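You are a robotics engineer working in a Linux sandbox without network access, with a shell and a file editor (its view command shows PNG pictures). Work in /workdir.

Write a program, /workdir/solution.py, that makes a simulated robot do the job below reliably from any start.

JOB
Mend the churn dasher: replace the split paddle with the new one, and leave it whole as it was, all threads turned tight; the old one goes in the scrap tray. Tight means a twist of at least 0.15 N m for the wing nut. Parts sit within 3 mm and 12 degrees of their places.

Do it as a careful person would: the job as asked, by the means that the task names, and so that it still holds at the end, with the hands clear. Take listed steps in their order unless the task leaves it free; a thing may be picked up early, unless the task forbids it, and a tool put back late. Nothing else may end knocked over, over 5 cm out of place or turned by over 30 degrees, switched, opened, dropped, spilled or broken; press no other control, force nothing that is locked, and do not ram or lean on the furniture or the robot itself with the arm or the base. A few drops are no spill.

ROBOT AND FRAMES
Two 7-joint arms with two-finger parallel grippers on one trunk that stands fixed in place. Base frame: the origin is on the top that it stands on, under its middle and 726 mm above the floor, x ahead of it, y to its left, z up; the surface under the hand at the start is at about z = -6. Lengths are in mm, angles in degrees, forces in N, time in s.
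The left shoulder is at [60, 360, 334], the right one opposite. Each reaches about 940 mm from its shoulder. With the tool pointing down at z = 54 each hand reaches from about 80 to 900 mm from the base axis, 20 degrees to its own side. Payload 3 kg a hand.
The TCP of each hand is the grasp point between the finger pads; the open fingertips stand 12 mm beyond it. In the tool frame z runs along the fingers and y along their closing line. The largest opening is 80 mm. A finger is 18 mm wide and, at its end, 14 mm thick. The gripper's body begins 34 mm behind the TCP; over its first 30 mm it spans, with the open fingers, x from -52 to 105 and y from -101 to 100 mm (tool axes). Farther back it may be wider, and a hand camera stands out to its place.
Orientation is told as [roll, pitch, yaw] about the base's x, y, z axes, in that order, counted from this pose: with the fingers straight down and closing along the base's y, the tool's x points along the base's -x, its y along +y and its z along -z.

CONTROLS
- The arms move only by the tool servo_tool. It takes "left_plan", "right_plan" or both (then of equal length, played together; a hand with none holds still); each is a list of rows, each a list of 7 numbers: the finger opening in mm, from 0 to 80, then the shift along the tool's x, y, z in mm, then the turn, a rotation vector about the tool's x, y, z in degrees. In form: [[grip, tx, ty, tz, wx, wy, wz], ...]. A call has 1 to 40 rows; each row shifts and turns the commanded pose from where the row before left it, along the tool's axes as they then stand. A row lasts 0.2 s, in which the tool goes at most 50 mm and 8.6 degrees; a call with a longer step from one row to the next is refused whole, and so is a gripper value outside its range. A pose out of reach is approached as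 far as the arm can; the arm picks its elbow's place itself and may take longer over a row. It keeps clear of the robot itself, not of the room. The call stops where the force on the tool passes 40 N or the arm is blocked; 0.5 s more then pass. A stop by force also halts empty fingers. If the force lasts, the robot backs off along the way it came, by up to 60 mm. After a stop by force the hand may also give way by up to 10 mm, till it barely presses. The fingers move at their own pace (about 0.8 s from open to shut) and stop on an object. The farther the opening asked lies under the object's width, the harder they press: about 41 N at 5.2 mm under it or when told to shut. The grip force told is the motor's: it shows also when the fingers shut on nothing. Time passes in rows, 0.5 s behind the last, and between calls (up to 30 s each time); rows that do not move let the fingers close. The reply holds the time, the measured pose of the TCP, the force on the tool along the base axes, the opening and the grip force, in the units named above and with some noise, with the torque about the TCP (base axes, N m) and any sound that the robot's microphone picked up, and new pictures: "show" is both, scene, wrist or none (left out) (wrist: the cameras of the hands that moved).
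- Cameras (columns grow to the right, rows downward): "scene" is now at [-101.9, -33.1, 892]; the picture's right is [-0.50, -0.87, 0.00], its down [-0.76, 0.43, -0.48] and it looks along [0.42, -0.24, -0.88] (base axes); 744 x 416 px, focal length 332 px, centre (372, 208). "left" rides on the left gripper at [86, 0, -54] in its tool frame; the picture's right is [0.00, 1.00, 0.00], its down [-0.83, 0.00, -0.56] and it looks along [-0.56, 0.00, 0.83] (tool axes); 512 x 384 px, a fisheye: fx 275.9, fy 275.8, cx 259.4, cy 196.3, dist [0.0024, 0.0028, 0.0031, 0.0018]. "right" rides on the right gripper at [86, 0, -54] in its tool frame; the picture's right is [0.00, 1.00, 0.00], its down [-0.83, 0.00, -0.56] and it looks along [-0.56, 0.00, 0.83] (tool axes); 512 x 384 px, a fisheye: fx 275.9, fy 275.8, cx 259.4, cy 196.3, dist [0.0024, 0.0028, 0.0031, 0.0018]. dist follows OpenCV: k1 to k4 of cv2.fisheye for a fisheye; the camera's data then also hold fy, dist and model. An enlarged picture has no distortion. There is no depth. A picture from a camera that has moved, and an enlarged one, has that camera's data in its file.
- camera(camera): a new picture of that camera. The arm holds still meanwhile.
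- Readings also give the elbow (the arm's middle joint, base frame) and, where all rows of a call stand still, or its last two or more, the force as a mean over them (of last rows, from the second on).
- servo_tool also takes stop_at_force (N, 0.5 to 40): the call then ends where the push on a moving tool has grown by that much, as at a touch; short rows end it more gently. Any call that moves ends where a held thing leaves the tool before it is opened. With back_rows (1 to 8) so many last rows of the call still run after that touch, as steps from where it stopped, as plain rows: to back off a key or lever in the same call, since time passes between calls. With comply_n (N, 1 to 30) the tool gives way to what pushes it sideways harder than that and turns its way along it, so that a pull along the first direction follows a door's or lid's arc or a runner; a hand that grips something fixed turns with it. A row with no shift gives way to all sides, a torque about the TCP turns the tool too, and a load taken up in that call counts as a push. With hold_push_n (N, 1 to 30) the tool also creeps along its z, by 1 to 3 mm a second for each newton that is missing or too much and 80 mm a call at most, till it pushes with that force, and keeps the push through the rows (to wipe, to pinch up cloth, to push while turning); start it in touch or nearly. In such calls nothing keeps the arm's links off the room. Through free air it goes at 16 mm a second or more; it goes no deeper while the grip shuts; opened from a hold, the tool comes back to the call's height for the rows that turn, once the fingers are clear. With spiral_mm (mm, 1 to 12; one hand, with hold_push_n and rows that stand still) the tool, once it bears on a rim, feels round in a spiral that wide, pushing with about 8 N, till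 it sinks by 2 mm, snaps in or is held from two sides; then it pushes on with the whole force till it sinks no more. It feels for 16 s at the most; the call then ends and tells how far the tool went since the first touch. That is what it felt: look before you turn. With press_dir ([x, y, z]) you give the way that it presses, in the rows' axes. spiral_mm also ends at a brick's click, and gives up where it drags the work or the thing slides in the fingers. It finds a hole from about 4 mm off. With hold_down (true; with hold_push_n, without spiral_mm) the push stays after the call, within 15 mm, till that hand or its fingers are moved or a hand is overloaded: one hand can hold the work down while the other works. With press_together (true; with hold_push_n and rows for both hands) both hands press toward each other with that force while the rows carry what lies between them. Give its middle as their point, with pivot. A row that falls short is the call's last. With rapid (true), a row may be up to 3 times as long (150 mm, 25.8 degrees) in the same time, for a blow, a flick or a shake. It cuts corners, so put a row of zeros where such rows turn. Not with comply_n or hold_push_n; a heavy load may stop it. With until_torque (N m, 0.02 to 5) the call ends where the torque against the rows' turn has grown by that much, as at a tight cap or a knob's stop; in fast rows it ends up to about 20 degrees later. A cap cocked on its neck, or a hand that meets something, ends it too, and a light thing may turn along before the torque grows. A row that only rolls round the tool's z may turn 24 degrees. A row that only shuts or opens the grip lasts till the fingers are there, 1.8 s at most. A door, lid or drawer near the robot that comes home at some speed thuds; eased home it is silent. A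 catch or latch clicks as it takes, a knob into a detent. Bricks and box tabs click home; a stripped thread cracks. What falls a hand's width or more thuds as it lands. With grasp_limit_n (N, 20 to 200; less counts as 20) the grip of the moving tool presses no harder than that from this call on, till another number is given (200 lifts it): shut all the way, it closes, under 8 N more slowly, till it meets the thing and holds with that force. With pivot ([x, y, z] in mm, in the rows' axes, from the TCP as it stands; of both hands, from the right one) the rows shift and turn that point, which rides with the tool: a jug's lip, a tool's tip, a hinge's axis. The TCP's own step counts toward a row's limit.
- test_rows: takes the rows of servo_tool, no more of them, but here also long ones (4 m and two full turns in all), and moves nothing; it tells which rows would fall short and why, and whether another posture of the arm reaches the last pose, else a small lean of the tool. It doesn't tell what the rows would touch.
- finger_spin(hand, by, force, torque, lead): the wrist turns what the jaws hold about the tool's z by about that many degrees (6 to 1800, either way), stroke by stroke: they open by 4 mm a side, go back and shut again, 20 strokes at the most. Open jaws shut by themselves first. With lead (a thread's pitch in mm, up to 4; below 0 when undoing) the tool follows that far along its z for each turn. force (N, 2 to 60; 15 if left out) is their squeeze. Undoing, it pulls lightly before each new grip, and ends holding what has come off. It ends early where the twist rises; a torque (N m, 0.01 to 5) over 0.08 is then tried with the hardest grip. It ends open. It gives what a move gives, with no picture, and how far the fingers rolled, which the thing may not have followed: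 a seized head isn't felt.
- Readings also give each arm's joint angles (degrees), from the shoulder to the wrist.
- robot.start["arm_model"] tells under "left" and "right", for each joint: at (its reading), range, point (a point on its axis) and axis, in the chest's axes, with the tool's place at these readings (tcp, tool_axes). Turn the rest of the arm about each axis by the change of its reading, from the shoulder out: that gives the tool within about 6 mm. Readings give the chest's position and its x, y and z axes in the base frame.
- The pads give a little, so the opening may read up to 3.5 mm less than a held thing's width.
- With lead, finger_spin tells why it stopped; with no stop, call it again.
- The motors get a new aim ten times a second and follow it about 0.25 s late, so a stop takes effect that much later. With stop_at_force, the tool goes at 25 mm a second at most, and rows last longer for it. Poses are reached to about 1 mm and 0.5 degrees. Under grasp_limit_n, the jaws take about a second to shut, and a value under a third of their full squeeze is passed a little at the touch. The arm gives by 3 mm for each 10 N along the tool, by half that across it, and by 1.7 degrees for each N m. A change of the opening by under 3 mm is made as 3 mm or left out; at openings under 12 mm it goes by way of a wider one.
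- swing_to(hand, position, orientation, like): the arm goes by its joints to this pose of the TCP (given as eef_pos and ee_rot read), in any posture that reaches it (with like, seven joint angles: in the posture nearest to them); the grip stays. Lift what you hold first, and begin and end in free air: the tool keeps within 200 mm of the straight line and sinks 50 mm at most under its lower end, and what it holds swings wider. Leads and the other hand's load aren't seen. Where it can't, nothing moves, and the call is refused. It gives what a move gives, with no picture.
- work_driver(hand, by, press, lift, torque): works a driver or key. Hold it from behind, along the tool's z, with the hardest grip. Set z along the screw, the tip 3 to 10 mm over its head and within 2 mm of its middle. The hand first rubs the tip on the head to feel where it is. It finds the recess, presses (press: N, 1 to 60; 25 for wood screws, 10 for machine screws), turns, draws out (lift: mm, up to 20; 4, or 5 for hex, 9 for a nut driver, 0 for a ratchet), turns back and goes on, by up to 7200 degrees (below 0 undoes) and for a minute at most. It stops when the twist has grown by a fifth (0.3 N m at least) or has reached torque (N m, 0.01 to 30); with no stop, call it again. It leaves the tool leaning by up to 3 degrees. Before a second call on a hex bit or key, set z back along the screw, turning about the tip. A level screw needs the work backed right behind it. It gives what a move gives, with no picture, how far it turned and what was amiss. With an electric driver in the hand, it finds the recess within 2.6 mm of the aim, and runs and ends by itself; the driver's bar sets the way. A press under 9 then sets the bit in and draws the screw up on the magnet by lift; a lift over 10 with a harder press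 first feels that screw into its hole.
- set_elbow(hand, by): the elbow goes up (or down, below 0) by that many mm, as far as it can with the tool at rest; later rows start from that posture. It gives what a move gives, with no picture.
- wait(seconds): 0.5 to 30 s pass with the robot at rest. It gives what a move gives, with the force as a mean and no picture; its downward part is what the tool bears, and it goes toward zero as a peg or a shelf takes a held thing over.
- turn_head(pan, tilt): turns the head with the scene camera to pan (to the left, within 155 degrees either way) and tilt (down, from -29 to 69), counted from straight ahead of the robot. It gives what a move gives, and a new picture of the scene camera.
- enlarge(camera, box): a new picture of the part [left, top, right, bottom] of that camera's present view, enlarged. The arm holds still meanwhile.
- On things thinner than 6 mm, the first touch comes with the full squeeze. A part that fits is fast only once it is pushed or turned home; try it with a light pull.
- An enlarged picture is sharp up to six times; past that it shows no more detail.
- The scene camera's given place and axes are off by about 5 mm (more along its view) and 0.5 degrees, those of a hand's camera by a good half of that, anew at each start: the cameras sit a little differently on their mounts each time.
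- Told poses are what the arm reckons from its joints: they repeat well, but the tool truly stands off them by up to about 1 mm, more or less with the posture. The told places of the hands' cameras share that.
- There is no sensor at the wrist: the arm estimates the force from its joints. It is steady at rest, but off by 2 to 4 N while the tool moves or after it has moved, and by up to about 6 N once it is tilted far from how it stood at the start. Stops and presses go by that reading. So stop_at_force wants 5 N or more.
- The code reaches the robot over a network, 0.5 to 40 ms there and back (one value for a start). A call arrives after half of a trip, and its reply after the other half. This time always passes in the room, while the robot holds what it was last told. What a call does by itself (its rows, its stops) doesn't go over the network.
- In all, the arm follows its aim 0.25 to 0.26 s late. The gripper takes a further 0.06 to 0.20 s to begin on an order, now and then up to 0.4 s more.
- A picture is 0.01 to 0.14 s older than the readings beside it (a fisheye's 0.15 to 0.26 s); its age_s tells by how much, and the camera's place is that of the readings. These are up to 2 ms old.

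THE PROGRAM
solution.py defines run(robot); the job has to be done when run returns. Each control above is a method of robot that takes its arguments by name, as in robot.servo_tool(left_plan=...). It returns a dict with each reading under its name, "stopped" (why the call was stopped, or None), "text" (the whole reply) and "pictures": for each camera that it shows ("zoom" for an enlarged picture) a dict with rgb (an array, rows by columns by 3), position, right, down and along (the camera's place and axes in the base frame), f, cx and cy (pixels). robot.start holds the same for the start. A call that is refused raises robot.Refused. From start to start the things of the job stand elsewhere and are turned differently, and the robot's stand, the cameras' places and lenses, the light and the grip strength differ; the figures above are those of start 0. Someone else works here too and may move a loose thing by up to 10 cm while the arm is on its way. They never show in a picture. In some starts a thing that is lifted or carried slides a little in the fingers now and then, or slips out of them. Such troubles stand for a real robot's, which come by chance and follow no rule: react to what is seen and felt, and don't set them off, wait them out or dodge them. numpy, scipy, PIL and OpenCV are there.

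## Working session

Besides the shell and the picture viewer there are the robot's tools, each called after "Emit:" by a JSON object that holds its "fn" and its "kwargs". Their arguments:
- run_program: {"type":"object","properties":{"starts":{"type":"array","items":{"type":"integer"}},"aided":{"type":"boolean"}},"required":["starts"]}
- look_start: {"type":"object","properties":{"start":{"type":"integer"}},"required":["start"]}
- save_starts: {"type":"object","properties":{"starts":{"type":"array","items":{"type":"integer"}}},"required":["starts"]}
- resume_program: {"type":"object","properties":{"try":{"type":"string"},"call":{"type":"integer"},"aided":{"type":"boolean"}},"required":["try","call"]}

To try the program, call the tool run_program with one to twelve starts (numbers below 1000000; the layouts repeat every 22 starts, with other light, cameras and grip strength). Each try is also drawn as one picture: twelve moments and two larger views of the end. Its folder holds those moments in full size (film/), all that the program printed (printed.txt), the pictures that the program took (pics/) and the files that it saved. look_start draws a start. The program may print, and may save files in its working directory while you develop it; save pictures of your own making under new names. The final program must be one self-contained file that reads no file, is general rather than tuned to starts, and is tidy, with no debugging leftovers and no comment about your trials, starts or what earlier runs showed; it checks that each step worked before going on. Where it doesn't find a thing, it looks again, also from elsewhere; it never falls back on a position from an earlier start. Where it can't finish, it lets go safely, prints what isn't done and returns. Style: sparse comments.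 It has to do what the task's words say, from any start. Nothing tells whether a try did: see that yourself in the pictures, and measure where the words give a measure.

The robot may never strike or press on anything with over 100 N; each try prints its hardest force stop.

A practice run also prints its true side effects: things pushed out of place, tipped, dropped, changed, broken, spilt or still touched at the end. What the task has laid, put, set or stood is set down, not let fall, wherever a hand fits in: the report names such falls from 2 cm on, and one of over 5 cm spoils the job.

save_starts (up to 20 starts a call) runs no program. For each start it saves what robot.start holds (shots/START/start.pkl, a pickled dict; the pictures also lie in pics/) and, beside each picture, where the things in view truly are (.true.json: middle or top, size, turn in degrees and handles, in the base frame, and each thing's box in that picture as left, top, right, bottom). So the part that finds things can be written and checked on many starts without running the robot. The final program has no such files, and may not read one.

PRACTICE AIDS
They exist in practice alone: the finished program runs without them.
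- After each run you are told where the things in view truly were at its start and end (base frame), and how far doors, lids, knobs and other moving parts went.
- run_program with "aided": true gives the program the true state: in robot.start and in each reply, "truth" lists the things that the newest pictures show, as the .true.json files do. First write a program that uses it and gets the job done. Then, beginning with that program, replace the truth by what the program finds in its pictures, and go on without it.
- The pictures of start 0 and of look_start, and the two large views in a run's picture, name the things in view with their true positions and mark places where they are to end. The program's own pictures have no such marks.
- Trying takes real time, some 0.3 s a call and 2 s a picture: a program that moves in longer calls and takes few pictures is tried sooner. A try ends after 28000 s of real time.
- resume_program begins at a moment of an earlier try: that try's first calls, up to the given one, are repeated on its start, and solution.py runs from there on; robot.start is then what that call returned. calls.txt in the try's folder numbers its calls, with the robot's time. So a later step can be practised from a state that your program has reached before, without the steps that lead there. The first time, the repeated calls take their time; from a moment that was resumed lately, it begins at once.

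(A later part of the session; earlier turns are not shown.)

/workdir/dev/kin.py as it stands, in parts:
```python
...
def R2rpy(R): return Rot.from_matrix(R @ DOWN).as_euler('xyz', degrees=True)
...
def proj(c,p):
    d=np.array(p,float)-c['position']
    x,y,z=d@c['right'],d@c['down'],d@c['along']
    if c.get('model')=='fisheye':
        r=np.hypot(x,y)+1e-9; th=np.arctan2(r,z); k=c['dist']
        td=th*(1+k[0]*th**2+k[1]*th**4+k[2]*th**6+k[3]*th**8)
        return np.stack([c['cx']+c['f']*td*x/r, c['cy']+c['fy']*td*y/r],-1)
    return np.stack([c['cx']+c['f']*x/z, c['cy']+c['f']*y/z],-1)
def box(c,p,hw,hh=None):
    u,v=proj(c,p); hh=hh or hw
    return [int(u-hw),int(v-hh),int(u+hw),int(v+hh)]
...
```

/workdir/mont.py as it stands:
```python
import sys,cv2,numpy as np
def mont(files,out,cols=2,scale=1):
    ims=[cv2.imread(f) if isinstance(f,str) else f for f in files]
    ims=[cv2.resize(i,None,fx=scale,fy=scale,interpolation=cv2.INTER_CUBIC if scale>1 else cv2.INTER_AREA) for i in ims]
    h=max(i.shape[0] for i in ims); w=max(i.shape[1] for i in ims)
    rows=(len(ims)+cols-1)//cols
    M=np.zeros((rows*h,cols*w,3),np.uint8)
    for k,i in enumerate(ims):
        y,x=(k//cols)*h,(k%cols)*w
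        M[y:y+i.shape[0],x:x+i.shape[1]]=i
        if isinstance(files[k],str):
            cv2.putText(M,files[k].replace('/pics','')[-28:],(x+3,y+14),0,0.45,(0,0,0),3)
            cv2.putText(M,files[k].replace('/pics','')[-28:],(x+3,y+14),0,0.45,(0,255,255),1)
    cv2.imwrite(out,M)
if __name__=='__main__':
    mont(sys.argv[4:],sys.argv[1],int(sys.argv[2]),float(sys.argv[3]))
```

Emit:
{"fn": "run_program", "kwargs": {"starts": [11], "aided": true}}

```text
start 11: the program ran to its end; ended at 58 s after 32 calls; force stops 8, the hardest at 80 N; side effects: none; picture: runs/011_start11/film.png
truly, at the start (base frame, mm): paddle middle [91.0, 45.0, 14.0], turned -80.0 degrees; spacer middle [216.0, 132.0, 118.0], turned -88.0 degrees; paddle middle [216.0, 132.0, 143.0], turned 2.0 degrees; brass collar middle [216.0, 132.0, 165.0], turned -88.0 degrees; wing nut middle [216.0, 132.0, 179.0], turned -88.0 degrees; split paddle middle [216.0, 132.0, 94.0], turned -88.0 degrees; dash scrap top [369.0, -310.0, 0.0], turned -97.0 degrees; leaflet middle [602.0, -92.0, 128.0], turned -92.0 degrees
truly, at the end (base frame, mm): paddle middle [91.0, 45.0, 14.0], turned -80.0 degrees; spacer middle [217.0, 132.0, 119.0], turned -90.0 degrees; paddle middle [216.0, 132.0, 144.0], turned 6.0 degrees; brass collar middle [217.0, 133.0, 166.0], turned -61.0 degrees; wing nut middle [216.0, 132.0, 180.0], turned -141.0 degrees; split paddle middle [216.0, 132.0, 94.0], turned -86.0 degrees; dash scrap top [369.0, -310.0, 0.0], turned -97.0 degrees
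the arm would meet the other arm', ' short by 47.0 mm and 0.0 degrees')
swing right [300   0  80] -> [132.4, 45.8, 154.1] [15.6, 7.9, 146.8] [-2.5, 27.9, 81.8, 139.6, -32.3, 60.2, -40.9] stopped (right hand): the force on the tool passed its limit at 50 N (the readings are from after the stop); the commanded pose is now the measured one 28.9
z 80 90 None
swing right [300   0  80] -> [136.1, 48.1, 149.6] [13.4, 5.6, 149.2] [-3.6, 25.3, 81.5, 141.4, -31.4, 55.1, -45.3] stopped (right hand): the force on the tool passed its limit at 50 N (the readings are from after the stop); the commanded pose is now the measured one 29.9
z 80 0 (160, 'the arm would meet the other arm', ' short by 32.0 mm and 0.0 degrees')
refused right [300   0 130] it found no way there; nothing moved
z 130 90 None
swing right [300   0 130] -> [138.1, 49.0, 145.3] [9.4, 4.2, 151.3] [-5.2, 20.0, 82.1, 144.7, -29.2, 47.2, -50.0] stopped (right hand): the force on the tool passed its limit at 63 N (the readings are from after the stop); the commanded pose is now the measured one 31.2
z 130 0 None
swing right [300   0 250] -> [143.2, 41.7, 147.6] [10.9, 8.5, 143.2] [-3.5, 17.3, 81.0, 143.7, -26.0, 50.8, -43.6] stopped (right hand): the force on the tool passed its limit at 42 N (the readings are from after the stop); the commanded pose is now the measured one 32.5
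z 250 90 None
swing right [300   0 250] -> [152.6, 38.1, 141.5] [6.7, 9.0, 148.0] [-3.5, 9.4, 80.4, 147.3, -22.9, 43.1, -51.4] stopped (right hand): the force on the tool passed its limit at 80 N (the readings are from after the stop); the commanded pose is now the measured one 33.8
z 250 0 (15, "the arm would meet the robot's body", ' short by 6.0 mm and 0.0 degrees')
swing right [300   0 400] -> [300.8, 0.5, 400.4] [0.0, 0.0, -89.9] [-9.7, -41.7, 52.5, 129.9, 32.4, 80.2, 118.3] None 38.5
z 400 90 (140, "the arm would meet the robot's body", ' short by 4.0 mm and 0.0 degrees')
swing right [300   0 400] -> [300.6, 0.2, 399.9] [0.0, -0.1, 179.8] [59.8, -22.4, -3.2, 131.9, -1.2, 70.6, -122.5] None 44.9
z 400 0 (-10, "the arm would meet the robot's body", ' short by 5.0 mm and 0.0 degrees')
swing right [300   0 550] -> [300.4, 0.4, 550.3] [-0.2, 0.2, -90.0] [-17.7, -40.0, 47.9, 106.5, 29.4, 101.4, 118.9] None 51.3
z 550 90 (110, "the arm would meet the robot's body", ' short by 6.0 mm and 0.0 degrees')
swing right [300   0 550] -> [300.8, 0.4, 550.0] [0.2, 0.2, 179.9] [55.1, -20.7, 1.0, 108.3, 0.1, 92.5, -123.8] None 57.8
z 550 0 None
```

```bash
cd /workdir; R=$(ls -d runs/* | tail -1); head -8 $R/printed.txt
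```

```text
swing left [300 700 500] -> [301.6, 699.7, 500.1] [0.1, 0.1, -0.1] [-7.2, -32.8, -34.9, 119.1, -18.2, 88.9, -37.3] None 2.6
swing right [ 560 -450  380] -> [559.2, -450.3, 380.2] [0.2, 0.0, 2.2] [35.3, -12.2, -42.7, 121.3, -8.7, 67.9, -5.6] None 4.7
swing right [ 560 -450  200] -> [560.0, -449.9, 200.2] [0.1, 0.0, 2.1] [33.6, 6.0, -43.7, 134.7, 6.4, 41.2, -16.9] None 6.0
swing right [600 -90 150] -> [599.9, -90.6, 150.6] [-0.2, -0.1, 2.1] [51.4, 25.6, -25.7, 115.2, 15.8, 42.4, 13.9] None 8.2
swing right [ 330 -100  250] -> [330.2, -100.1, 250.1] [-0.1, 0.1, 2.2] [25.6, -24.8, 19.0, 156.0, 10.5, 48.2, 33.7] None 11.1
swing right [330 100 150] -> [330.2, 100.1, 150.5] [0.2, 0.0, -89.9] [126.9, 35.8, -67.9, 127.6, 46.7, 47.8, 118.0] None 14.7
swing right [110 150 150] -> [110.8, 150.5, 152.7] [1.2, 0.1, -90.0] [4.6, 78.5, 89.8, 128.2, -82.0, 83.5, -137.7] None 21.9
swing right [300   0 250] -> [165.9, 32.1, 182.2] [24.4, 7.3, 164.8] [-5.6, 35.3, 85.5, 133.7, -37.1, 77.6, -56.4] stopped (right hand): the force on the tool passed its limit at 40 N (the readings are from after the stop); the commanded pose is now the measured one 25.0
```

```bash
cd /workdir; mkdir -p src; cat > src/00_head.py <<'E'
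"""Mend the churn dasher: strip the shaft, scrap the split paddle, rebuild with the new one."""
import warnings

import cv2
import numpy as np
from scipy import ndimage
from scipy.spatial.transform import Rotation

X, Y, Z = np.eye(3)
DOWN = np.diag([-1.0, 1.0, -1.0])


class Trouble(Exception):
    """A step cannot be finished."""


class Slipped(Exception):
    """The part is not in the fingers."""


def turn(axis, degrees):
    return Rotation.from_rotvec(np.radians(degrees) * np.asarray(axis, float)).as_matrix()


def frame(p=(0, 0, 0), R=np.eye(3)):
    T = np.eye(4)
    T[:3, :3], T[:3, 3] = R, p
    return T


def inverse(T):
    return frame(-T[:3, :3].T @ T[:3, 3], T[:3, :3].T)


def apply(T, points):
    return np.asarray(points, float) @ T[:3, :3].T + T[:3, 3]


def shifted(T, by):
    return frame(T[:3, 3] + by, T[:3, :3])


def rotvec(R):
    return Rotation.from_matrix(R).as_rotvec(degrees=True)


def heading(v):
    return np.degrees(np.arctan2(v[1], v[0]))


def wrap(angle, period=360):
    return (angle + period / 2) % period - period / 2


def unit(v):
    return v / np.maximum(np.linalg.norm(v, axis=-1, keepdims=True), 1e-9)


def norm(v):
    return np.linalg.norm(v, axis=-1)


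def between(A, B, share):
    w = rotvec(A[:3, :3].T @ B[:3, :3])
    return frame(A[:3, 3] + share * (B[:3, 3] - A[:3, 3]), A[:3, :3] @ turn(w, share))


def aim(yaw, lean):
    """Tool axes with the camera toward the heading yaw, and the fingers leaning that way."""
    return turn(Z, yaw + 180) @ turn(Y, lean) @ DOWN


E
cat > src/10_kin.py <<'E'
# Balls that cover each link: x, y, z, radius in the link's frame. The last link is the tool.
LINK_BALLS = [
    [(0, -75, 0, 58), (0, -25, 0, 62), (0, -35, -65, 60), (0, 0, -130, 62), (0, 0, -180, 62)],
    [(0, 0, 25, 62), (0, 0, 75, 58), (0, -65, 35, 60), (0, -130, 0, 62), (0, -180, 0, 60)],
    [(0, 0, -100, 60), (25, 10, -55, 62), (82, 60, 0, 55), (82, 20, 0, 56)],
    [(0, 0, 20, 56), (0, 0, 60, 55), (-50, 45, 15, 62), (-82, 95, 0, 60)],
    [(0, 0, -235, 60), (0, 25, -190, 58), (0, 65, -145, 40), (0, 88, -100, 36), (0, 92, -55, 42),
     (0, 78, 0, 56), (0, 45, 0, 55)],
    [(0, 0, 5, 52), (45, 5, 0, 55), (88, 35, 0, 52), (88, -15, 0, 52)],
    [(0, 0, -135, 50), (0, 65, -125, 30), (0, -65, -125, 30), (0, -92, -108, 14), (0, 92, -108, 14)]
    + [(0, y, -76, r) for y, r in ((-78, 26), (-42, 29), (0, 34), (42, 29), (78, 26))]
    + [(0, y, -51, 21) for y in range(-84, 85, 24)]
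    + [(-34, 0, -63, 23), (92, 0, -63, 20), (68, 0, -76, 12), (46, 0, -86, 12)],
]
LINKS = [(0, 0, 0), (0, 0, -90), (0, 316, 90), (82.5, 0, 90), (-82.5, 384, -90), (0, 0, 90), (88, 0, 90)]


def angle_about(axis, a, b):
    return np.degrees(np.arctan2((np.cross(a, b) * axis).sum(-1), (a * b).sum(-1)))


class Kinematics:
    """Forward and closed-form inverse kinematics of one arm, in the joint angles that it reports."""

    def __init__(self, start, hand):
        model = start["arm_model"][hand]
        self.low, self.high = np.array(model["range"]).T
        self.shoulder = np.add(start["chest position"], model["point"][0])
        side = np.sign(model["axis"][0][2])
        self.sign = np.array([side, 1, side, -1, side, -1, side])
        self.offset = np.array([0, 0, 0, 0, 0, 180, 0])

    def frames(self, q):
        angles = np.radians(np.atleast_2d(q) * self.sign + self.offset)
        T, out = frame(self.shoulder), []
        for (a, d, twist), angle in zip(LINKS, angles.T):
            c, s = np.cos(angle), np.sin(angle)
            ct, st = np.cos(np.radians(twist)), np.sin(np.radians(twist))
            step = np.zeros((len(angle), 4, 4))
            step[:, :3, 0] = np.c_[c, s * ct, s * st]
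            step[:, :3, 1] = np.c_[-s, c * ct, c * st]
            step[:, :3, 2] = 0, -st, ct
            step[:, :, 3] = a, -d * st, d * ct, 1
            T = T @ step
            out.append(T)
        out[-1] = T @ frame((0, 0, 207), np.diag([-1, -1, 1]))
        return out

    def postures(self, T, step=4.0, margin=4.0):
        """All joint sets that give the tool pose T, with the last joint sampled."""
        grid = np.meshgrid(np.arange(self.low[6], self.high[6], step), (1, -1), (1, -1))
        q7, wrist_flip, shoulder_flip = (g.reshape(-1, 1) for g in grid)
        a7 = np.radians(q7 * self.sign[6])
        z7 = T[:3, 2]
        x6 = -np.cos(a7) * T[:3, 0] + np.sin(a7) * T[:3, 1]
        z6 = np.cross(z7, x6)
        reach = T[:3, 3] - 207 * z7 - 88 * x6 - self.shoulder
        span = norm(reach)[:, None]
        u = reach / span
        upper, fore = np.hypot(316, 82.5), np.hypot(384, 82.5)
        with np.errstate(invalid="ignore", divide="ignore"):
            at_wrist = np.arccos((span**2 + fore**2 - upper**2) / (2 * span * fore)) + np.arctan2(82.5, 384)
            at_shoulder = np.arccos((span**2 + upper**2 - fore**2) / (2 * span * upper)) + np.arctan2(82.5, 316)
            flat = u - z6 * (u * z6).sum(1, keepdims=True)
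            swing = wrist_flip * np.arccos(np.cos(at_wrist) / norm(flat)[:, None])
        z5 = np.cos(swing) * unit(flat) + np.sin(swing) * np.cross(z6, unit(flat))
        out = unit(u * np.cos(at_wrist) - z5)
        z3 = u * np.cos(at_shoulder) + out * np.sin(at_shoulder)
        z4 = np.cross(u, out)
        z2 = shoulder_flip * unit(np.cross(Z, z3))
        angles = np.c_[angle_about(Z, Y, z2), angle_about(z2, Z, z3), angle_about(z3, z2, -z4),
                       angle_about(z4, z3, z5), angle_about(z5, z4, z6), angle_about(z6, -z5, z7), np.degrees(a7)]
        middle = (self.low + self.high) / 2
        q = middle + wrap((angles - self.offset) * self.sign - middle)
        return q[self.slack(q) > margin]

    def slack(self, q):
        return np.minimum(q - self.low, self.high - q).min(-1)

    def follow(self, q, T):
        """Moves each posture in q to the nearby pose T by the least joint motion; also tells the miss."""
        q = np.array(q, float, ndmin=2)
        for _ in range(8):
            F = np.stack(self.frames(q), 1)
            tool = F[:, -1]
            twist = Rotation.from_matrix(T[:3, :3] @ tool[:, :3, :3].transpose(0, 2, 1)).as_rotvec()
            error = np.c_[(T[:3, 3] - tool[:, :3, 3]) / 300, twist]
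            if np.abs(error).max() < 2e-3:
                break
            axes = F[:, :, :3, 2] * self.sign[:, None]
            J = np.concatenate([np.cross(axes, tool[:, None, :3, 3] - F[:, :, :3, 3]) / 300, axes], 2)
            step = (J @ np.linalg.solve(J.transpose(0, 2, 1) @ J + 1e-3 * np.eye(6), error[..., None]))[..., 0]
            q += np.degrees(step / np.maximum(1, np.abs(step).max(1, keepdims=True) / 0.4))
        return q, 300 * np.abs(error).max(1)

    def balls(self, q, extra=()):
        """Centres (postures x balls x 3), radii and link numbers; extra balls ride on the tool."""
        centres, radii, links = [], [], []
        for link, (F, balls) in enumerate(zip(self.frames(q), LINK_BALLS)):
            balls = np.array(balls + (list(extra) if link == 6 else []), float)
            centres.append(balls[:, :3] @ F[:, :3, :3].transpose(0, 2, 1) + F[:, None, :3, 3])
            radii.append(balls[:, 3])
            links += [link] * len(balls)
        return np.concatenate(centres, 1), np.concatenate(radii), np.array(links)


E
cat > dev/util.py <<'E'
import json,pickle,glob,os,sys,time
import numpy as np,cv2
sys.path.insert(0,'/workdir')
from mont import mont
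def load(f):
    c=json.load(open(f.replace('.png','.json')))
    c={k:(np.array(v) if isinstance(v,list) else v) for k,v in c.items()}
    c['rgb']=cv2.imread(f)[...,::-1].copy(); return c
def start(i): return pickle.load(open(f'/workdir/shots/{i}/start.pkl','rb'))
def truth(i):
    t=json.load(open(f'/workdir/shots/{i}/pics/000_scene.true.json'))['things']
    d={o['name']:o for o in t}; d['new']=t[0]; return d
def src(g):
    for f in sorted(glob.glob('/workdir/src/*.py')): exec(compile(open(f).read(),f,'exec'),g)
E
cat > dev/t1.py <<'E'
from util import *
from kin import proj
src(globals())
for i in (0,11):
  s=start(i)
  for h in ('left','right'):
    K=Kinematics(s,h); q=np.array(s['arm_model'][h]['at']); T=K.frames(q)[-1][0]
    t=time.time();P=K.postures(T,0.5);t=time.time()-t
    print(np.round(T[:3,3]-s[h+'_eef_pos'],1),np.round(rotvec(T[:3,:3]@DOWN),1),len(P),np.abs(P-q).max(1).min(),t)
s=start(11)
def draw(c,balls,col):
    im=c.setdefault('im',c['rgb'][...,::-1].copy())
    for p,r in balls:
        d=unit(p-c['position']); 
        if d@c['along']<0.3: continue
        a=unit(np.cross(d,[.3,.5,.1])); b=np.cross(d,a); th=np.linspace(0,2*np.pi,24)[:,None]
        cv2.polylines(im,[np.int32(proj(c,p+r*(np.cos(th)*a+np.sin(th)*b)))],True,col,1)
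    return im
K=Kinematics(s,'left')
ims=[]
for f,q in (('013_zoom',[7.5, -38.3, 25.4, 140.8, 15.6, 75.2, 23.8]),('017_zoom',[47.8, -34.5, -7.8, 141.3, -4.6, 73.0, -47.5]),('012_right',[7.5, -38.3, 25.4, 140.8, 15.6, 75.2, 23.8])):
    C,r,l=K.balls(q); ims.append(draw(load(f'../runs/004_start11/pics/{f}.png'),zip(C[0],r),(0,0,255)))
for f in ('004_start11/pics/024_right','006_start11/pics/013_left','006_start11/pics/021_right'):
    c=load(f'../runs/{f}.png'); im=draw(c,[(np.array([-20-140*t,0,100+780*t]),22) for t in np.linspace(0,1,9)],(0,255,0))
    th=np.linspace(0,7,30)
    for P in (np.c_[50*np.cos(th),50*np.sin(th),0*th],np.array([[50,30,100],[50,-30,100],[-100,-30,100],[-100,30,100]])): cv2.polylines(im,[np.int32(proj(c,P))],True,(0,255,255),1)
    for y in (360,-360): cv2.polylines(im,[np.int32(proj(c,np.array([[150,110,0],[150,-110,0],[-100,-110,0],[-100,110,0]])+[0,y,0]))],True,(0,255,255),1)
    ims.append(im)
mont(ims,'../v/a.png',3)
E
cd dev; python3 t1.py
```

```text
[0.2 0.  0.3] [-0.   0.1  0.1] 306 0.8902601748757641 0.002357006072998047
[0.4 0.1 0.3] [-0.  -0.  -0.1] 408 0.4132895207962264 0.0019664764404296875
[-0.1  0.1  0.3] [ 0. -0. -0.] 427 0.34701189057522813 0.001951456069946289
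[-0.   0.2  0.1] [-0.  0.  0.] 354 0.7114769064281026 0.001744985580444336
```

View /workdir/v/a.png

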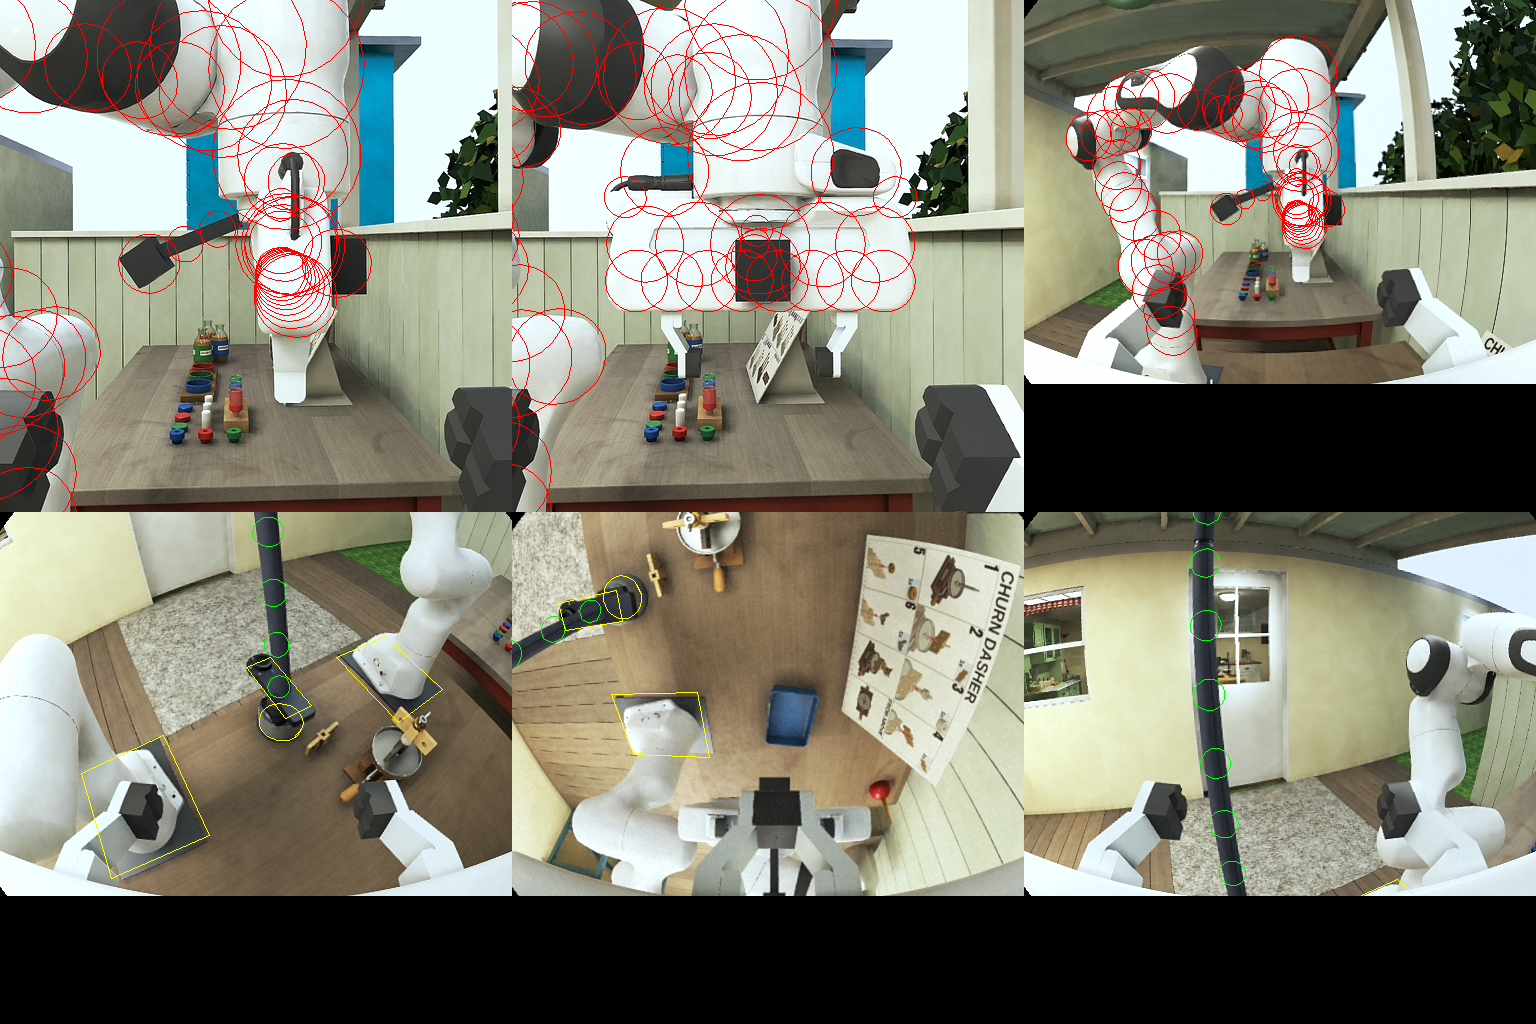

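```bash
cd /workdir; cat > dev/e7.py <<'E'
def run(robot):
    s=robot.start
    for h in ('left','right'):
        K=Kinematics(s,h); q0=np.array(s[h+'_joint angles']); q1=np.array([24,-15,0,50,0,110,0.])
        for k in (0.5,1):
            q=q0+k*(q1-q0); T=K.frames(q)[-1][0]
            r=robot.swing_to(hand=h,position=T[:3,3].tolist(),orientation=R2rpy(T[:3,:3]).tolist(),like=q.tolist())
        print(np.round(r[h+'_joint angles']-q),r['stopped'])
    r=robot.turn_head(pan=0,tilt=69); c=r['pictures']['scene']
    T={t['name']:t for t in s['truth']}
    robot.enlarge(camera='scene',box=box(c,T['split paddle']['centre'],62,50))
    robot.enlarge(camera='scene',box=box(c,s['truth'][0]['centre'],62,35))
    robot.turn_head(pan=90,tilt=69)
    robot.turn_head(pan=-90,tilt=69)
E
cat dev/kin.py src/*.py dev/e7.py > solution.py
```

```text
(no output)
```

Emit:
{"fn": "run_program", "kwargs": {"starts": [0,1,7,10,11,14,21], "aided": true}}

```text
start 0: the program ran to its end; ended at 15 s after 9 calls; force stops 0; side effects: none; picture: runs/012_start0/film.png
truly, at the start (base frame, mm): paddle middle [309.0, -261.0, 12.0], turned -102.0 degrees; spacer middle [147.0, -93.0, 116.0], turned -40.0 degrees; paddle middle [147.0, -93.0, 141.0], turned 50.0 degrees; brass collar middle [147.0, -93.0, 163.0], turned -40.0 degrees; wing nut middle [147.0, -93.0, 177.0], turned -40.0 degrees; split paddle middle [147.0, -93.0, 92.0], turned -40.0 degrees; dash scrap top [531.0, -424.0, -2.0], turned -14.0 degrees; leaflet middle [522.0, -99.0, 126.0], turned -34.0 degrees; scrap tray middle [531.0, -424.0, 11.0], turned -14.0 degrees
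truly, at the end (base frame, mm): paddle middle [309.0, -261.0, 12.0], turned -102.0 degrees; paddle middle [147.0, -93.0, 141.0], turned 50.0 degrees; brass collar middle [147.0, -93.0, 163.0], turned -40.0 degrees; wing nut middle [147.0, -93.0, 177.0], turned -40.0 degrees; split paddle middle [147.0, -93.0, 92.0], turned -40.0 degrees; dash scrap top [531.0, -424.0, -2.0], turned -14.0 degrees
[-1.  0.  0. -0.  1.  0.  0.] None
[-2.  0.  1. -1.  0.  0. -0.] None

start 1: the program ran to its end; ended at 14 s after 9 calls; force stops 0; side effects: none; picture: runs/012_start1/film.png
truly, at the start (base frame, mm): paddle middle [47.0, 131.0, 12.0], turned -125.0 degrees; spacer middle [328.0, 351.0, 117.0], turned -128.0 degrees; paddle middle [328.0, 351.0, 142.0], turned -38.0 degrees; brass collar middle [328.0, 351.0, 164.0], turned -128.0 degrees; wing nut middle [328.0, 351.0, 178.0], turned -128.0 degrees; split paddle middle [328.0, 351.0, 92.0], turned -128.0 degrees; dash scrap top [63.0, -138.0, -2.0], turned -122.0 degrees; leaflet middle [479.0, 60.0, 127.0], turned -108.0 degrees
truly, at the end (base frame, mm): paddle middle [47.0, 131.0, 12.0], turned -125.0 degrees; spacer middle [328.0, 351.0, 117.0], turned -128.0 degrees; paddle middle [328.0, 351.0, 142.0], turned -38.0 degrees; brass collar middle [328.0, 351.0, 164.0], turned -128.0 degrees; wing nut middle [328.0, 351.0, 178.0], turned -128.0 degrees; split paddle middle [328.0, 351.0, 92.0], turned -128.0 degrees; dash scrap top [63.0, -138.0, -2.0], turned -122.0 degrees
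[-2. -0.  1.  0.  1. -0. -0.] None
[-1. -0.  0.  0.  0.  0. -0.] None

start 7: the program ran to its end; ended at 14 s after 9 calls; force stops 0; side effects: none; picture: runs/012_start7/film.png
truly, at the start (base frame, mm): paddle middle [178.0, 185.0, 17.0], turned -130.0 degrees; spacer middle [275.0, 367.0, 121.0], turned -93.0 degrees; paddle middle [275.0, 367.0, 146.0], turned -3.0 degrees; brass collar middle [275.0, 367.0, 168.0], turned -93.0 degrees; wing nut middle [275.0, 367.0, 182.0], turned -93.0 degrees; split paddle middle [275.0, 367.0, 97.0], turned -93.0 degrees; dash scrap top [150.0, -114.0, 3.0], turned -80.0 degrees; leaflet middle [563.0, 97.0, 131.0], turned -85.0 degrees
truly, at the end (base frame, mm): paddle middle [178.0, 185.0, 17.0], turned -130.0 degrees; spacer middle [275.0, 367.0, 121.0], turned -93.0 degrees; paddle middle [275.0, 367.0, 146.0], turned -3.0 degrees; brass collar middle [275.0, 367.0, 168.0], turned -93.0 degrees; wing nut middle [275.0, 367.0, 182.0], turned -93.0 degrees; split paddle middle [275.0, 367.0, 97.0], turned -93.0 degrees; dash scrap top [150.0, -114.0, 3.0], turned -80.0 degrees
[-1. -0.  1.  0.  0. -0.  0.] None
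[-1. -0.  1.  0.  0. -0. -0.] None

start 10: the program ran to its end; ended at 14 s after 9 calls; force stops 0; side effects: none; picture: runs/012_start10/film.png
truly, at the start (base frame, mm): paddle middle [517.0, 257.0, 18.0], turned 113.0 degrees; spacer middle [459.0, 405.0, 123.0], turned -133.0 degrees; paddle middle [459.0, 405.0, 147.0], turned -43.0 degrees; brass collar middle [459.0, 405.0, 169.0], turned -133.0 degrees; wing nut middle [459.0, 405.0, 183.0], turned -133.0 degrees; split paddle middle [459.0, 405.0, 98.0], turned -133.0 degrees; dash scrap top [279.0, 184.0, 4.0], turned -112.0 degrees; leaflet middle [593.0, -7.0, 132.0], turned -122.0 degrees
truly, at the end (base frame, mm): paddle middle [517.0, 257.0, 18.0], turned 113.0 degrees; spacer middle [459.0, 405.0, 123.0], turned -133.0 degrees; paddle middle [459.0, 405.0, 147.0], turned -43.0 degrees; brass collar middle [459.0, 405.0, 169.0], turned -133.0 degrees; wing nut middle [459.0, 405.0, 183.0], turned -133.0 degrees; split paddle middle [459.0, 405.0, 98.0], turned -133.0 degrees; dash scrap top [279.0, 184.0, 4.0], turned -112.0 degrees
[-3.  0.  2. -1.  1.  1. -0.] None
[-0. -0.  0.  1.  0. -0. -0.] None

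start 11: the program ran to its end; ended at 14 s after 9 calls; force stops 0; side effects: none; picture: runs/012_start11/film.png
truly, at the start (base frame, mm): paddle middle [91.0, 45.0, 14.0], turned -80.0 degrees; spacer middle [216.0, 132.0, 118.0], turned -88.0 degrees; paddle middle [216.0, 132.0, 143.0], turned 2.0 degrees; brass collar middle [216.0, 132.0, 165.0], turned -88.0 degrees; wing nut middle [216.0, 132.0, 179.0], turned -88.0 degrees; split paddle middle [216.0, 132.0, 94.0], turned -88.0 degrees; dash scrap top [369.0, -310.0, 0.0], turned -97.0 degrees; leaflet middle [602.0, -92.0, 128.0], turned -92.0 degrees
truly, at the end (base frame, mm): paddle middle [91.0, 45.0, 14.0], turned -80.0 degrees; spacer middle [216.0, 132.0, 118.0], turned -88.0 degrees; paddle middle [216.0, 132.0, 143.0], turned 2.0 degrees; brass collar middle [216.0, 132.0, 165.0], turned -88.0 degrees; wing nut middle [216.0, 132.0, 179.0], turned -88.0 degrees; split paddle middle [216.0, 132.0, 94.0], turned -88.0 degrees; dash scrap top [369.0, -310.0, 0.0], turned -97.0 degrees
[-3. -0.  2.  0.  1. -0. -1.] None
[-3.  0.  2. -0.  1.  0. -1.] None

start 14: the program ran to its end; ended at 13 s after 9 calls; force stops 0; side effects: none; picture: runs/012_start14/film.png
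truly, at the start (base frame, mm): paddle middle [243.0, 283.0, 17.0], turned -131.0 degrees; spacer middle [390.0, 406.0, 122.0], turned -132.0 degrees; paddle middle [390.0, 406.0, 147.0], turned -42.0 degrees; brass collar middle [390.0, 406.0, 169.0], turned -132.0 degrees; wing nut middle [390.0, 406.0, 183.0], turned -132.0 degrees; split paddle middle [390.0, 406.0, 97.0], turned -132.0 degrees; dash scrap top [116.0, 102.0, 3.0], turned -133.0 degrees; leaflet middle [465.0, 112.0, 132.0], turned -129.0 degrees
truly, at the end (base frame, mm): paddle middle [243.0, 283.0, 17.0], turned -131.0 degrees; spacer middle [390.0, 406.0, 122.0], turned -132.0 degrees; paddle middle [390.0, 406.0, 147.0], turned -42.0 degrees; brass collar middle [390.0, 406.0, 169.0], turned -132.0 degrees; wing nut middle [390.0, 406.0, 183.0], turned -132.0 degrees; split paddle middle [390.0, 406.0, 97.0], turned -132.0 degrees; dash scrap top [116.0, 102.0, 3.0], turned -133.0 degrees
[-1. -0.  1.  0.  0.  0. -0.] None
[-1.  0.  0. -0.  1.  0. -0.] None

start 21: the program ran to its end; ended at 14 s after 9 calls; force stops 0; side effects: none; picture: runs/012_start21/film.png
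truly, at the start (base frame, mm): paddle middle [107.0, 36.0, 14.0], turned -8.0 degrees; spacer middle [70.0, -153.0, 119.0], turned 88.0 degrees; paddle middle [70.0, -153.0, 144.0], turned 178.0 degrees; brass collar middle [70.0, -153.0, 166.0], turned 88.0 degrees; wing nut middle [70.0, -153.0, 180.0], turned 88.0 degrees; split paddle middle [70.0, -153.0, 94.0], turned 88.0 degrees; dash scrap top [216.0, 279.0, 0.0], turned 85.0 degrees
truly, at the end (base frame, mm): paddle middle [107.0, 36.0, 14.0], turned -8.0 degrees; spacer middle [70.0, -153.0, 119.0], turned 88.0 degrees; paddle middle [70.0, -153.0, 144.0], turned 178.0 degrees; brass collar middle [70.0, -153.0, 166.0], turned 88.0 degrees; wing nut middle [70.0, -153.0, 180.0], turned 88.0 degrees; split paddle middle [70.0, -153.0, 94.0], turned 88.0 degrees; dash scrap top [216.0, 279.0, 0.0], turned 85.0 degrees
[ 1. -0. -0.  0. -0. -0.  0.] None
[-1.  0.  1.  0.  0.  0.  0.] None
```

```bash
cd /workdir; ls runs/012*/pics/*.png
```

```text
runs/012_start0/pics/000_left.png
runs/012_start0/pics/000_right.png
runs/012_start0/pics/000_scene.png
runs/012_start0/pics/006_scene.png
runs/012_start0/pics/007_zoom.png
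runs/012_start0/pics/008_zoom.png
runs/012_start0/pics/009_scene.png
runs/012_start0/pics/010_scene.png
runs/012_start1/pics/000_left.png
runs/012_start1/pics/000_right.png
runs/012_start1/pics/000_scene.png
runs/012_start1/pics/006_scene.png
runs/012_start1/pics/007_zoom.png
runs/012_start1/pics/008_zoom.png
runs/012_start1/pics/009_scene.png
runs/012_start1/pics/010_scene.png
runs/012_start10/pics/000_left.png
runs/012_start10/pics/000_right.png
runs/012_start10/pics/000_scene.png
runs/012_start10/pics/006_scene.png
runs/012_start10/pics/007_zoom.png
runs/012_start10/pics/008_zoom.png
runs/012_start10/pics/009_scene.png
runs/012_start10/pics/010_scene.png
runs/012_start11/pics/000_left.png
runs/012_start11/pics/000_right.png
runs/012_start11/pics/000_scene.png
runs/012_start11/pics/006_scene.png
runs/012_start11/pics/007_zoom.png
runs/012_start11/pics/008_zoom.png
runs/012_start11/pics/009_scene.png
runs/012_start11/pics/010_scene.png
runs/012_start14/pics/000_left.png
runs/012_start14/pics/000_right.png
runs/012_start14/pics/000_scene.png
runs/012_start14/pics/006_scene.png
runs/012_start14/pics/007_zoom.png
runs/012_start14/pics/008_zoom.png
runs/012_start14/pics/009_scene.png
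runs/012_start14/pics/010_scene.png
runs/012_start21/pics/000_left.png
runs/012_start21/pics/000_right.png
runs/012_start21/pics/000_scene.png
runs/012_start21/pics/006_scene.png
runs/012_start21/pics/007_zoom.png
runs/012_start21/pics/008_zoom.png
runs/012_start21/pics/009_scene.png
runs/012_start21/pics/010_scene.png
runs/012_start7/pics/000_left.png
runs/012_start7/pics/000_right.png
runs/012_start7/pics/000_scene.png
runs/012_start7/pics/006_scene.png
runs/012_start7/pics/007_zoom.png
runs/012_start7/pics/008_zoom.png
runs/012_start7/pics/009_scene.png
runs/012_start7/pics/010_scene.png
```

```bash
cd /workdir
cat > src/20_cam.py <<'E'
class View:
    """A picture with its camera. fix corrects the camera's told place, in the camera's own frame."""

    def __init__(self, picture, fix=np.eye(4)):
        axes = np.array([picture["right"], picture["down"], picture["along"]], float).T
        self.T = frame(picture["position"], Rotation.from_matrix(axes).as_matrix()) @ fix
        self.rgb = np.ascontiguousarray(picture["rgb"], dtype=np.float32)
        self.f = np.array([picture["f"], picture.get("fy", picture["f"])])
        self.centre = np.array([picture["cx"], picture["cy"]]) - 0.5
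        self.dist = picture.get("dist")
        self.size = np.array(self.rgb.shape[1::-1])

    @property
    def eye(self):
        return self.T[:3, 3]

    def bend(self, angle):
        return angle * np.polyval([*self.dist[::-1], 1], angle**2)

    def pixels(self, points):
        local = apply(inverse(self.T), points)
        if self.dist is None:
            return self.centre + self.f * local[..., :2] / np.maximum(local[..., 2:], 1)
        angle = np.arctan2(norm(local[..., :2]), local[..., 2])
        return self.centre + self.f * unit(local[..., :2]) * self.bend(angle)[..., None]

    def inside(self, pixels, border=1):
        return ((pixels >= border) & (pixels <= self.size - 1 - border)).all(-1)

    def sample(self, pixels, image=None):
        pixels = np.clip(pixels, -9, 9999).astype(np.float32)
        return cv2.remap(self.rgb if image is None else image, pixels, None, cv2.INTER_LINEAR,
                         borderMode=cv2.BORDER_REPLICATE)


E
cat > dev/t2.py <<'E'
from util import *
src(globals())
ims=[]
xs=np.arange(950,-450,-4.);ys=np.arange(900,-900,-4.)
G=np.stack([*np.meshgrid(xs,ys,indexing='ij'),np.full((len(xs),len(ys)),-5)],-1)
for i in (0,1,7,10,14,21):
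    M=np.zeros(G.shape,np.uint8)
    for n in ('010','009','006'):
        v=View(load(f'../runs/012_start{i}/pics/{n}_scene.png')); px=v.pixels(G); m=v.inside(px); M[m]=v.sample(px)[m]
    ims.append(M[...,::-1])
for i in (7,14,21):
    ims.append(cv2.imread(f'../runs/012_start{i}/pics/007_zoom.png')[33:383,147:597])
mont(ims,'../v/a.png',3)
E
cd dev; python3 t2.py
```

```text
(no output)
```

View /workdir/v/a.png

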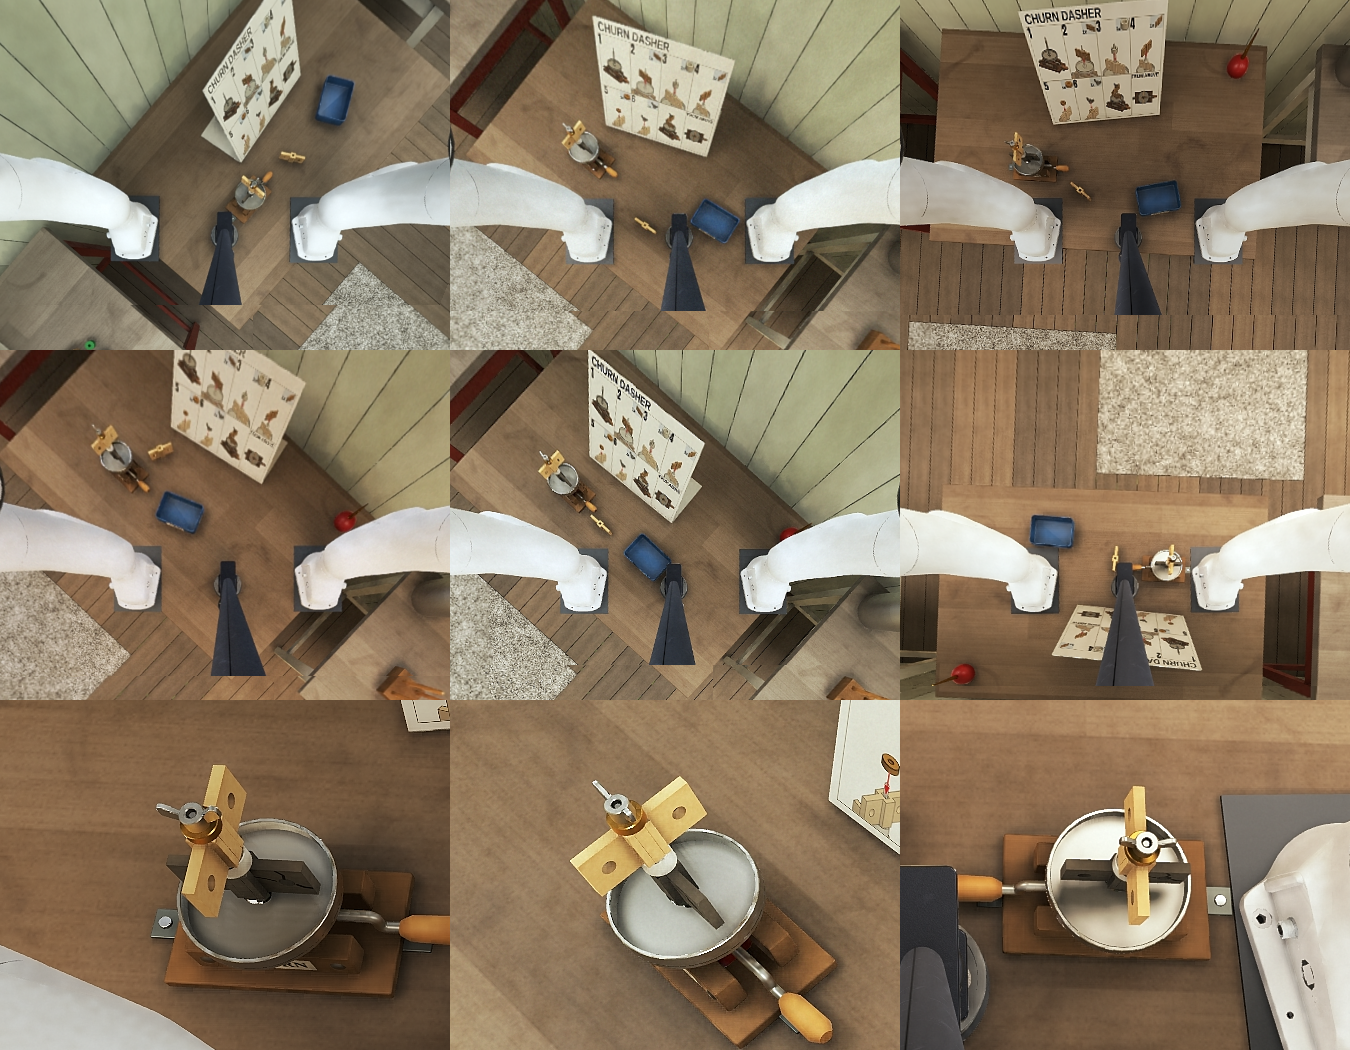

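```bash
cd /workdir; cat > dev/e8.py <<'E'
import pickle
def run(robot):
    s=robot.start; out=[]
    def goq(h,q):
        K=Kinematics(s,h); T=K.frames(q)[-1][0]
        return robot.swing_to(hand=h,position=T[:3,3].tolist(),orientation=R2rpy(T[:3,:3]).tolist(),like=list(map(float,q)))
    rest=[24,-15,0,50,0,110,0.]
    goq('left',rest)
    for h in ('right','left'):
        K=Kinematics(s,h); q=np.array([40,0,0,110,0,70,0.])
        for yaw,lean,d in ((0,60,260),(-35,65,280),(35,65,280),(0,40,330),(-80,34,300),(80,34,300),(130,30,300),(180,15,300),(-130,30,300),(0,85,250)):
            R=aim(yaw,lean); p=np.array([580,-92,100])-R@(np.array([-.56,0,.83])*d+[86,0,-54])
            P=K.postures(frame(p,R),margin=8); C,r,l=K.balls(P)
            P=P[(C[:,l>=2,2].min(1)>270)&(norm(C[:,:,:2]-[-80,0]).min(1)>170)]
            if not len(P): continue
            q=P[np.abs(P-[30,0,0,110,0,70,0])[:,:5].sum(1).argmin()]
            try: goq(h,q)
            except robot.Refused: continue
            robot.wait(seconds=0.5)
            r=robot.camera(camera=h); out.append((h,'sfm',r))
        goq(h,[35,-10,0,130,0,80,0])
        for g,b in ((80,[70,200,450,384]),(50,[130,215,390,384]),(24,[175,230,345,384])):
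            robot.servo_tool(**{h+'_plan':[[g,0,0,0,0,0,0]]}); w=robot.wait(seconds=0.5)
            r=robot.enlarge(camera=h,box=b); out.append((h,'fing',{**w,'pictures':r['pictures']}))
            r=robot.camera(camera=h); out.append((h,'fish',{**w,'pictures':r['pictures']}))
        goq(h,rest)
    print(list(r)); print([(a,b) for a,b,c in out if b=='sfm'].count(('left','sfm')),len(out))
    pickle.dump(out,open('cal.pkl','wb'))
E
cat dev/kin.py src/*.py dev/e8.py > solution.py
```

```text
(no output)
```

Emit:
{"fn": "run_program", "kwargs": {"starts": [11,33], "aided": true}}

```text
start 11: the program ran to its end; ended at 63 s after 59 calls; force stops 0; side effects: none; picture: runs/013_start11/film.png
truly, at the start (base frame, mm): paddle middle [91.0, 45.0, 14.0], turned -80.0 degrees; spacer middle [216.0, 132.0, 118.0], turned -88.0 degrees; paddle middle [216.0, 132.0, 143.0], turned 2.0 degrees; brass collar middle [216.0, 132.0, 165.0], turned -88.0 degrees; wing nut middle [216.0, 132.0, 179.0], turned -88.0 degrees; split paddle middle [216.0, 132.0, 94.0], turned -88.0 degrees; dash scrap top [369.0, -310.0, 0.0], turned -97.0 degrees; leaflet middle [602.0, -92.0, 128.0], turned -92.0 degrees
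truly, at the end (base frame, mm): paddle middle [91.0, 45.0, 14.0], turned -80.0 degrees; spacer middle [216.0, 132.0, 118.0], turned -88.0 degrees; paddle middle [216.0, 132.0, 143.0], turned 2.0 degrees; brass collar middle [216.0, 132.0, 165.0], turned -88.0 degrees; wing nut middle [216.0, 132.0, 179.0], turned -88.0 degrees; split paddle middle [216.0, 132.0, 94.0], turned -88.0 degrees; dash scrap top [369.0, -310.0, 0.0], turned -97.0 degrees
['stopped', 'text', 'taken', 'truth', 'pictures']
4 22

start 33: the program ran to its end; ended at 62 s after 59 calls; force stops 0; side effects: none; picture: runs/013_start33/film.png
truly, at the start (base frame, mm): paddle middle [91.0, 45.0, 15.0], turned -80.0 degrees; paddle middle [216.0, 132.0, 145.0], turned 2.0 degrees; brass collar middle [216.0, 132.0, 167.0], turned -88.0 degrees; wing nut middle [216.0, 132.0, 181.0], turned -88.0 degrees; split paddle middle [216.0, 132.0, 95.0], turned -88.0 degrees; dash scrap top [369.0, -310.0, 1.0], turned -97.0 degrees; leaflet middle [602.0, -92.0, 130.0], turned -92.0 degrees
truly, at the end (base frame, mm): paddle middle [91.0, 45.0, 15.0], turned -80.0 degrees; spacer middle [216.0, 132.0, 120.0], turned -88.0 degrees; paddle middle [216.0, 132.0, 145.0], turned 2.0 degrees; brass collar middle [216.0, 132.0, 167.0], turned -88.0 degrees; wing nut middle [216.0, 132.0, 181.0], turned -88.0 degrees; split paddle middle [216.0, 132.0, 95.0], turned -88.0 degrees; dash scrap top [369.0, -310.0, 1.0], turned -97.0 degrees
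['stopped', 'text', 'taken', 'truth', 'pictures']
4 22
```

```bash
cd /workdir; ls runs/013*; python3 mont.py v/a.png 3 1 $(ls runs/013_start33/pics/*zoom.png | head -3)
```

```text
runs/013_start11:
cal.pkl
calls.txt
film
film.png
pics
printed.txt
solution.py

runs/013_start33:
cal.pkl
calls.txt
film
film.png
pics
printed.txt
solution.py
```

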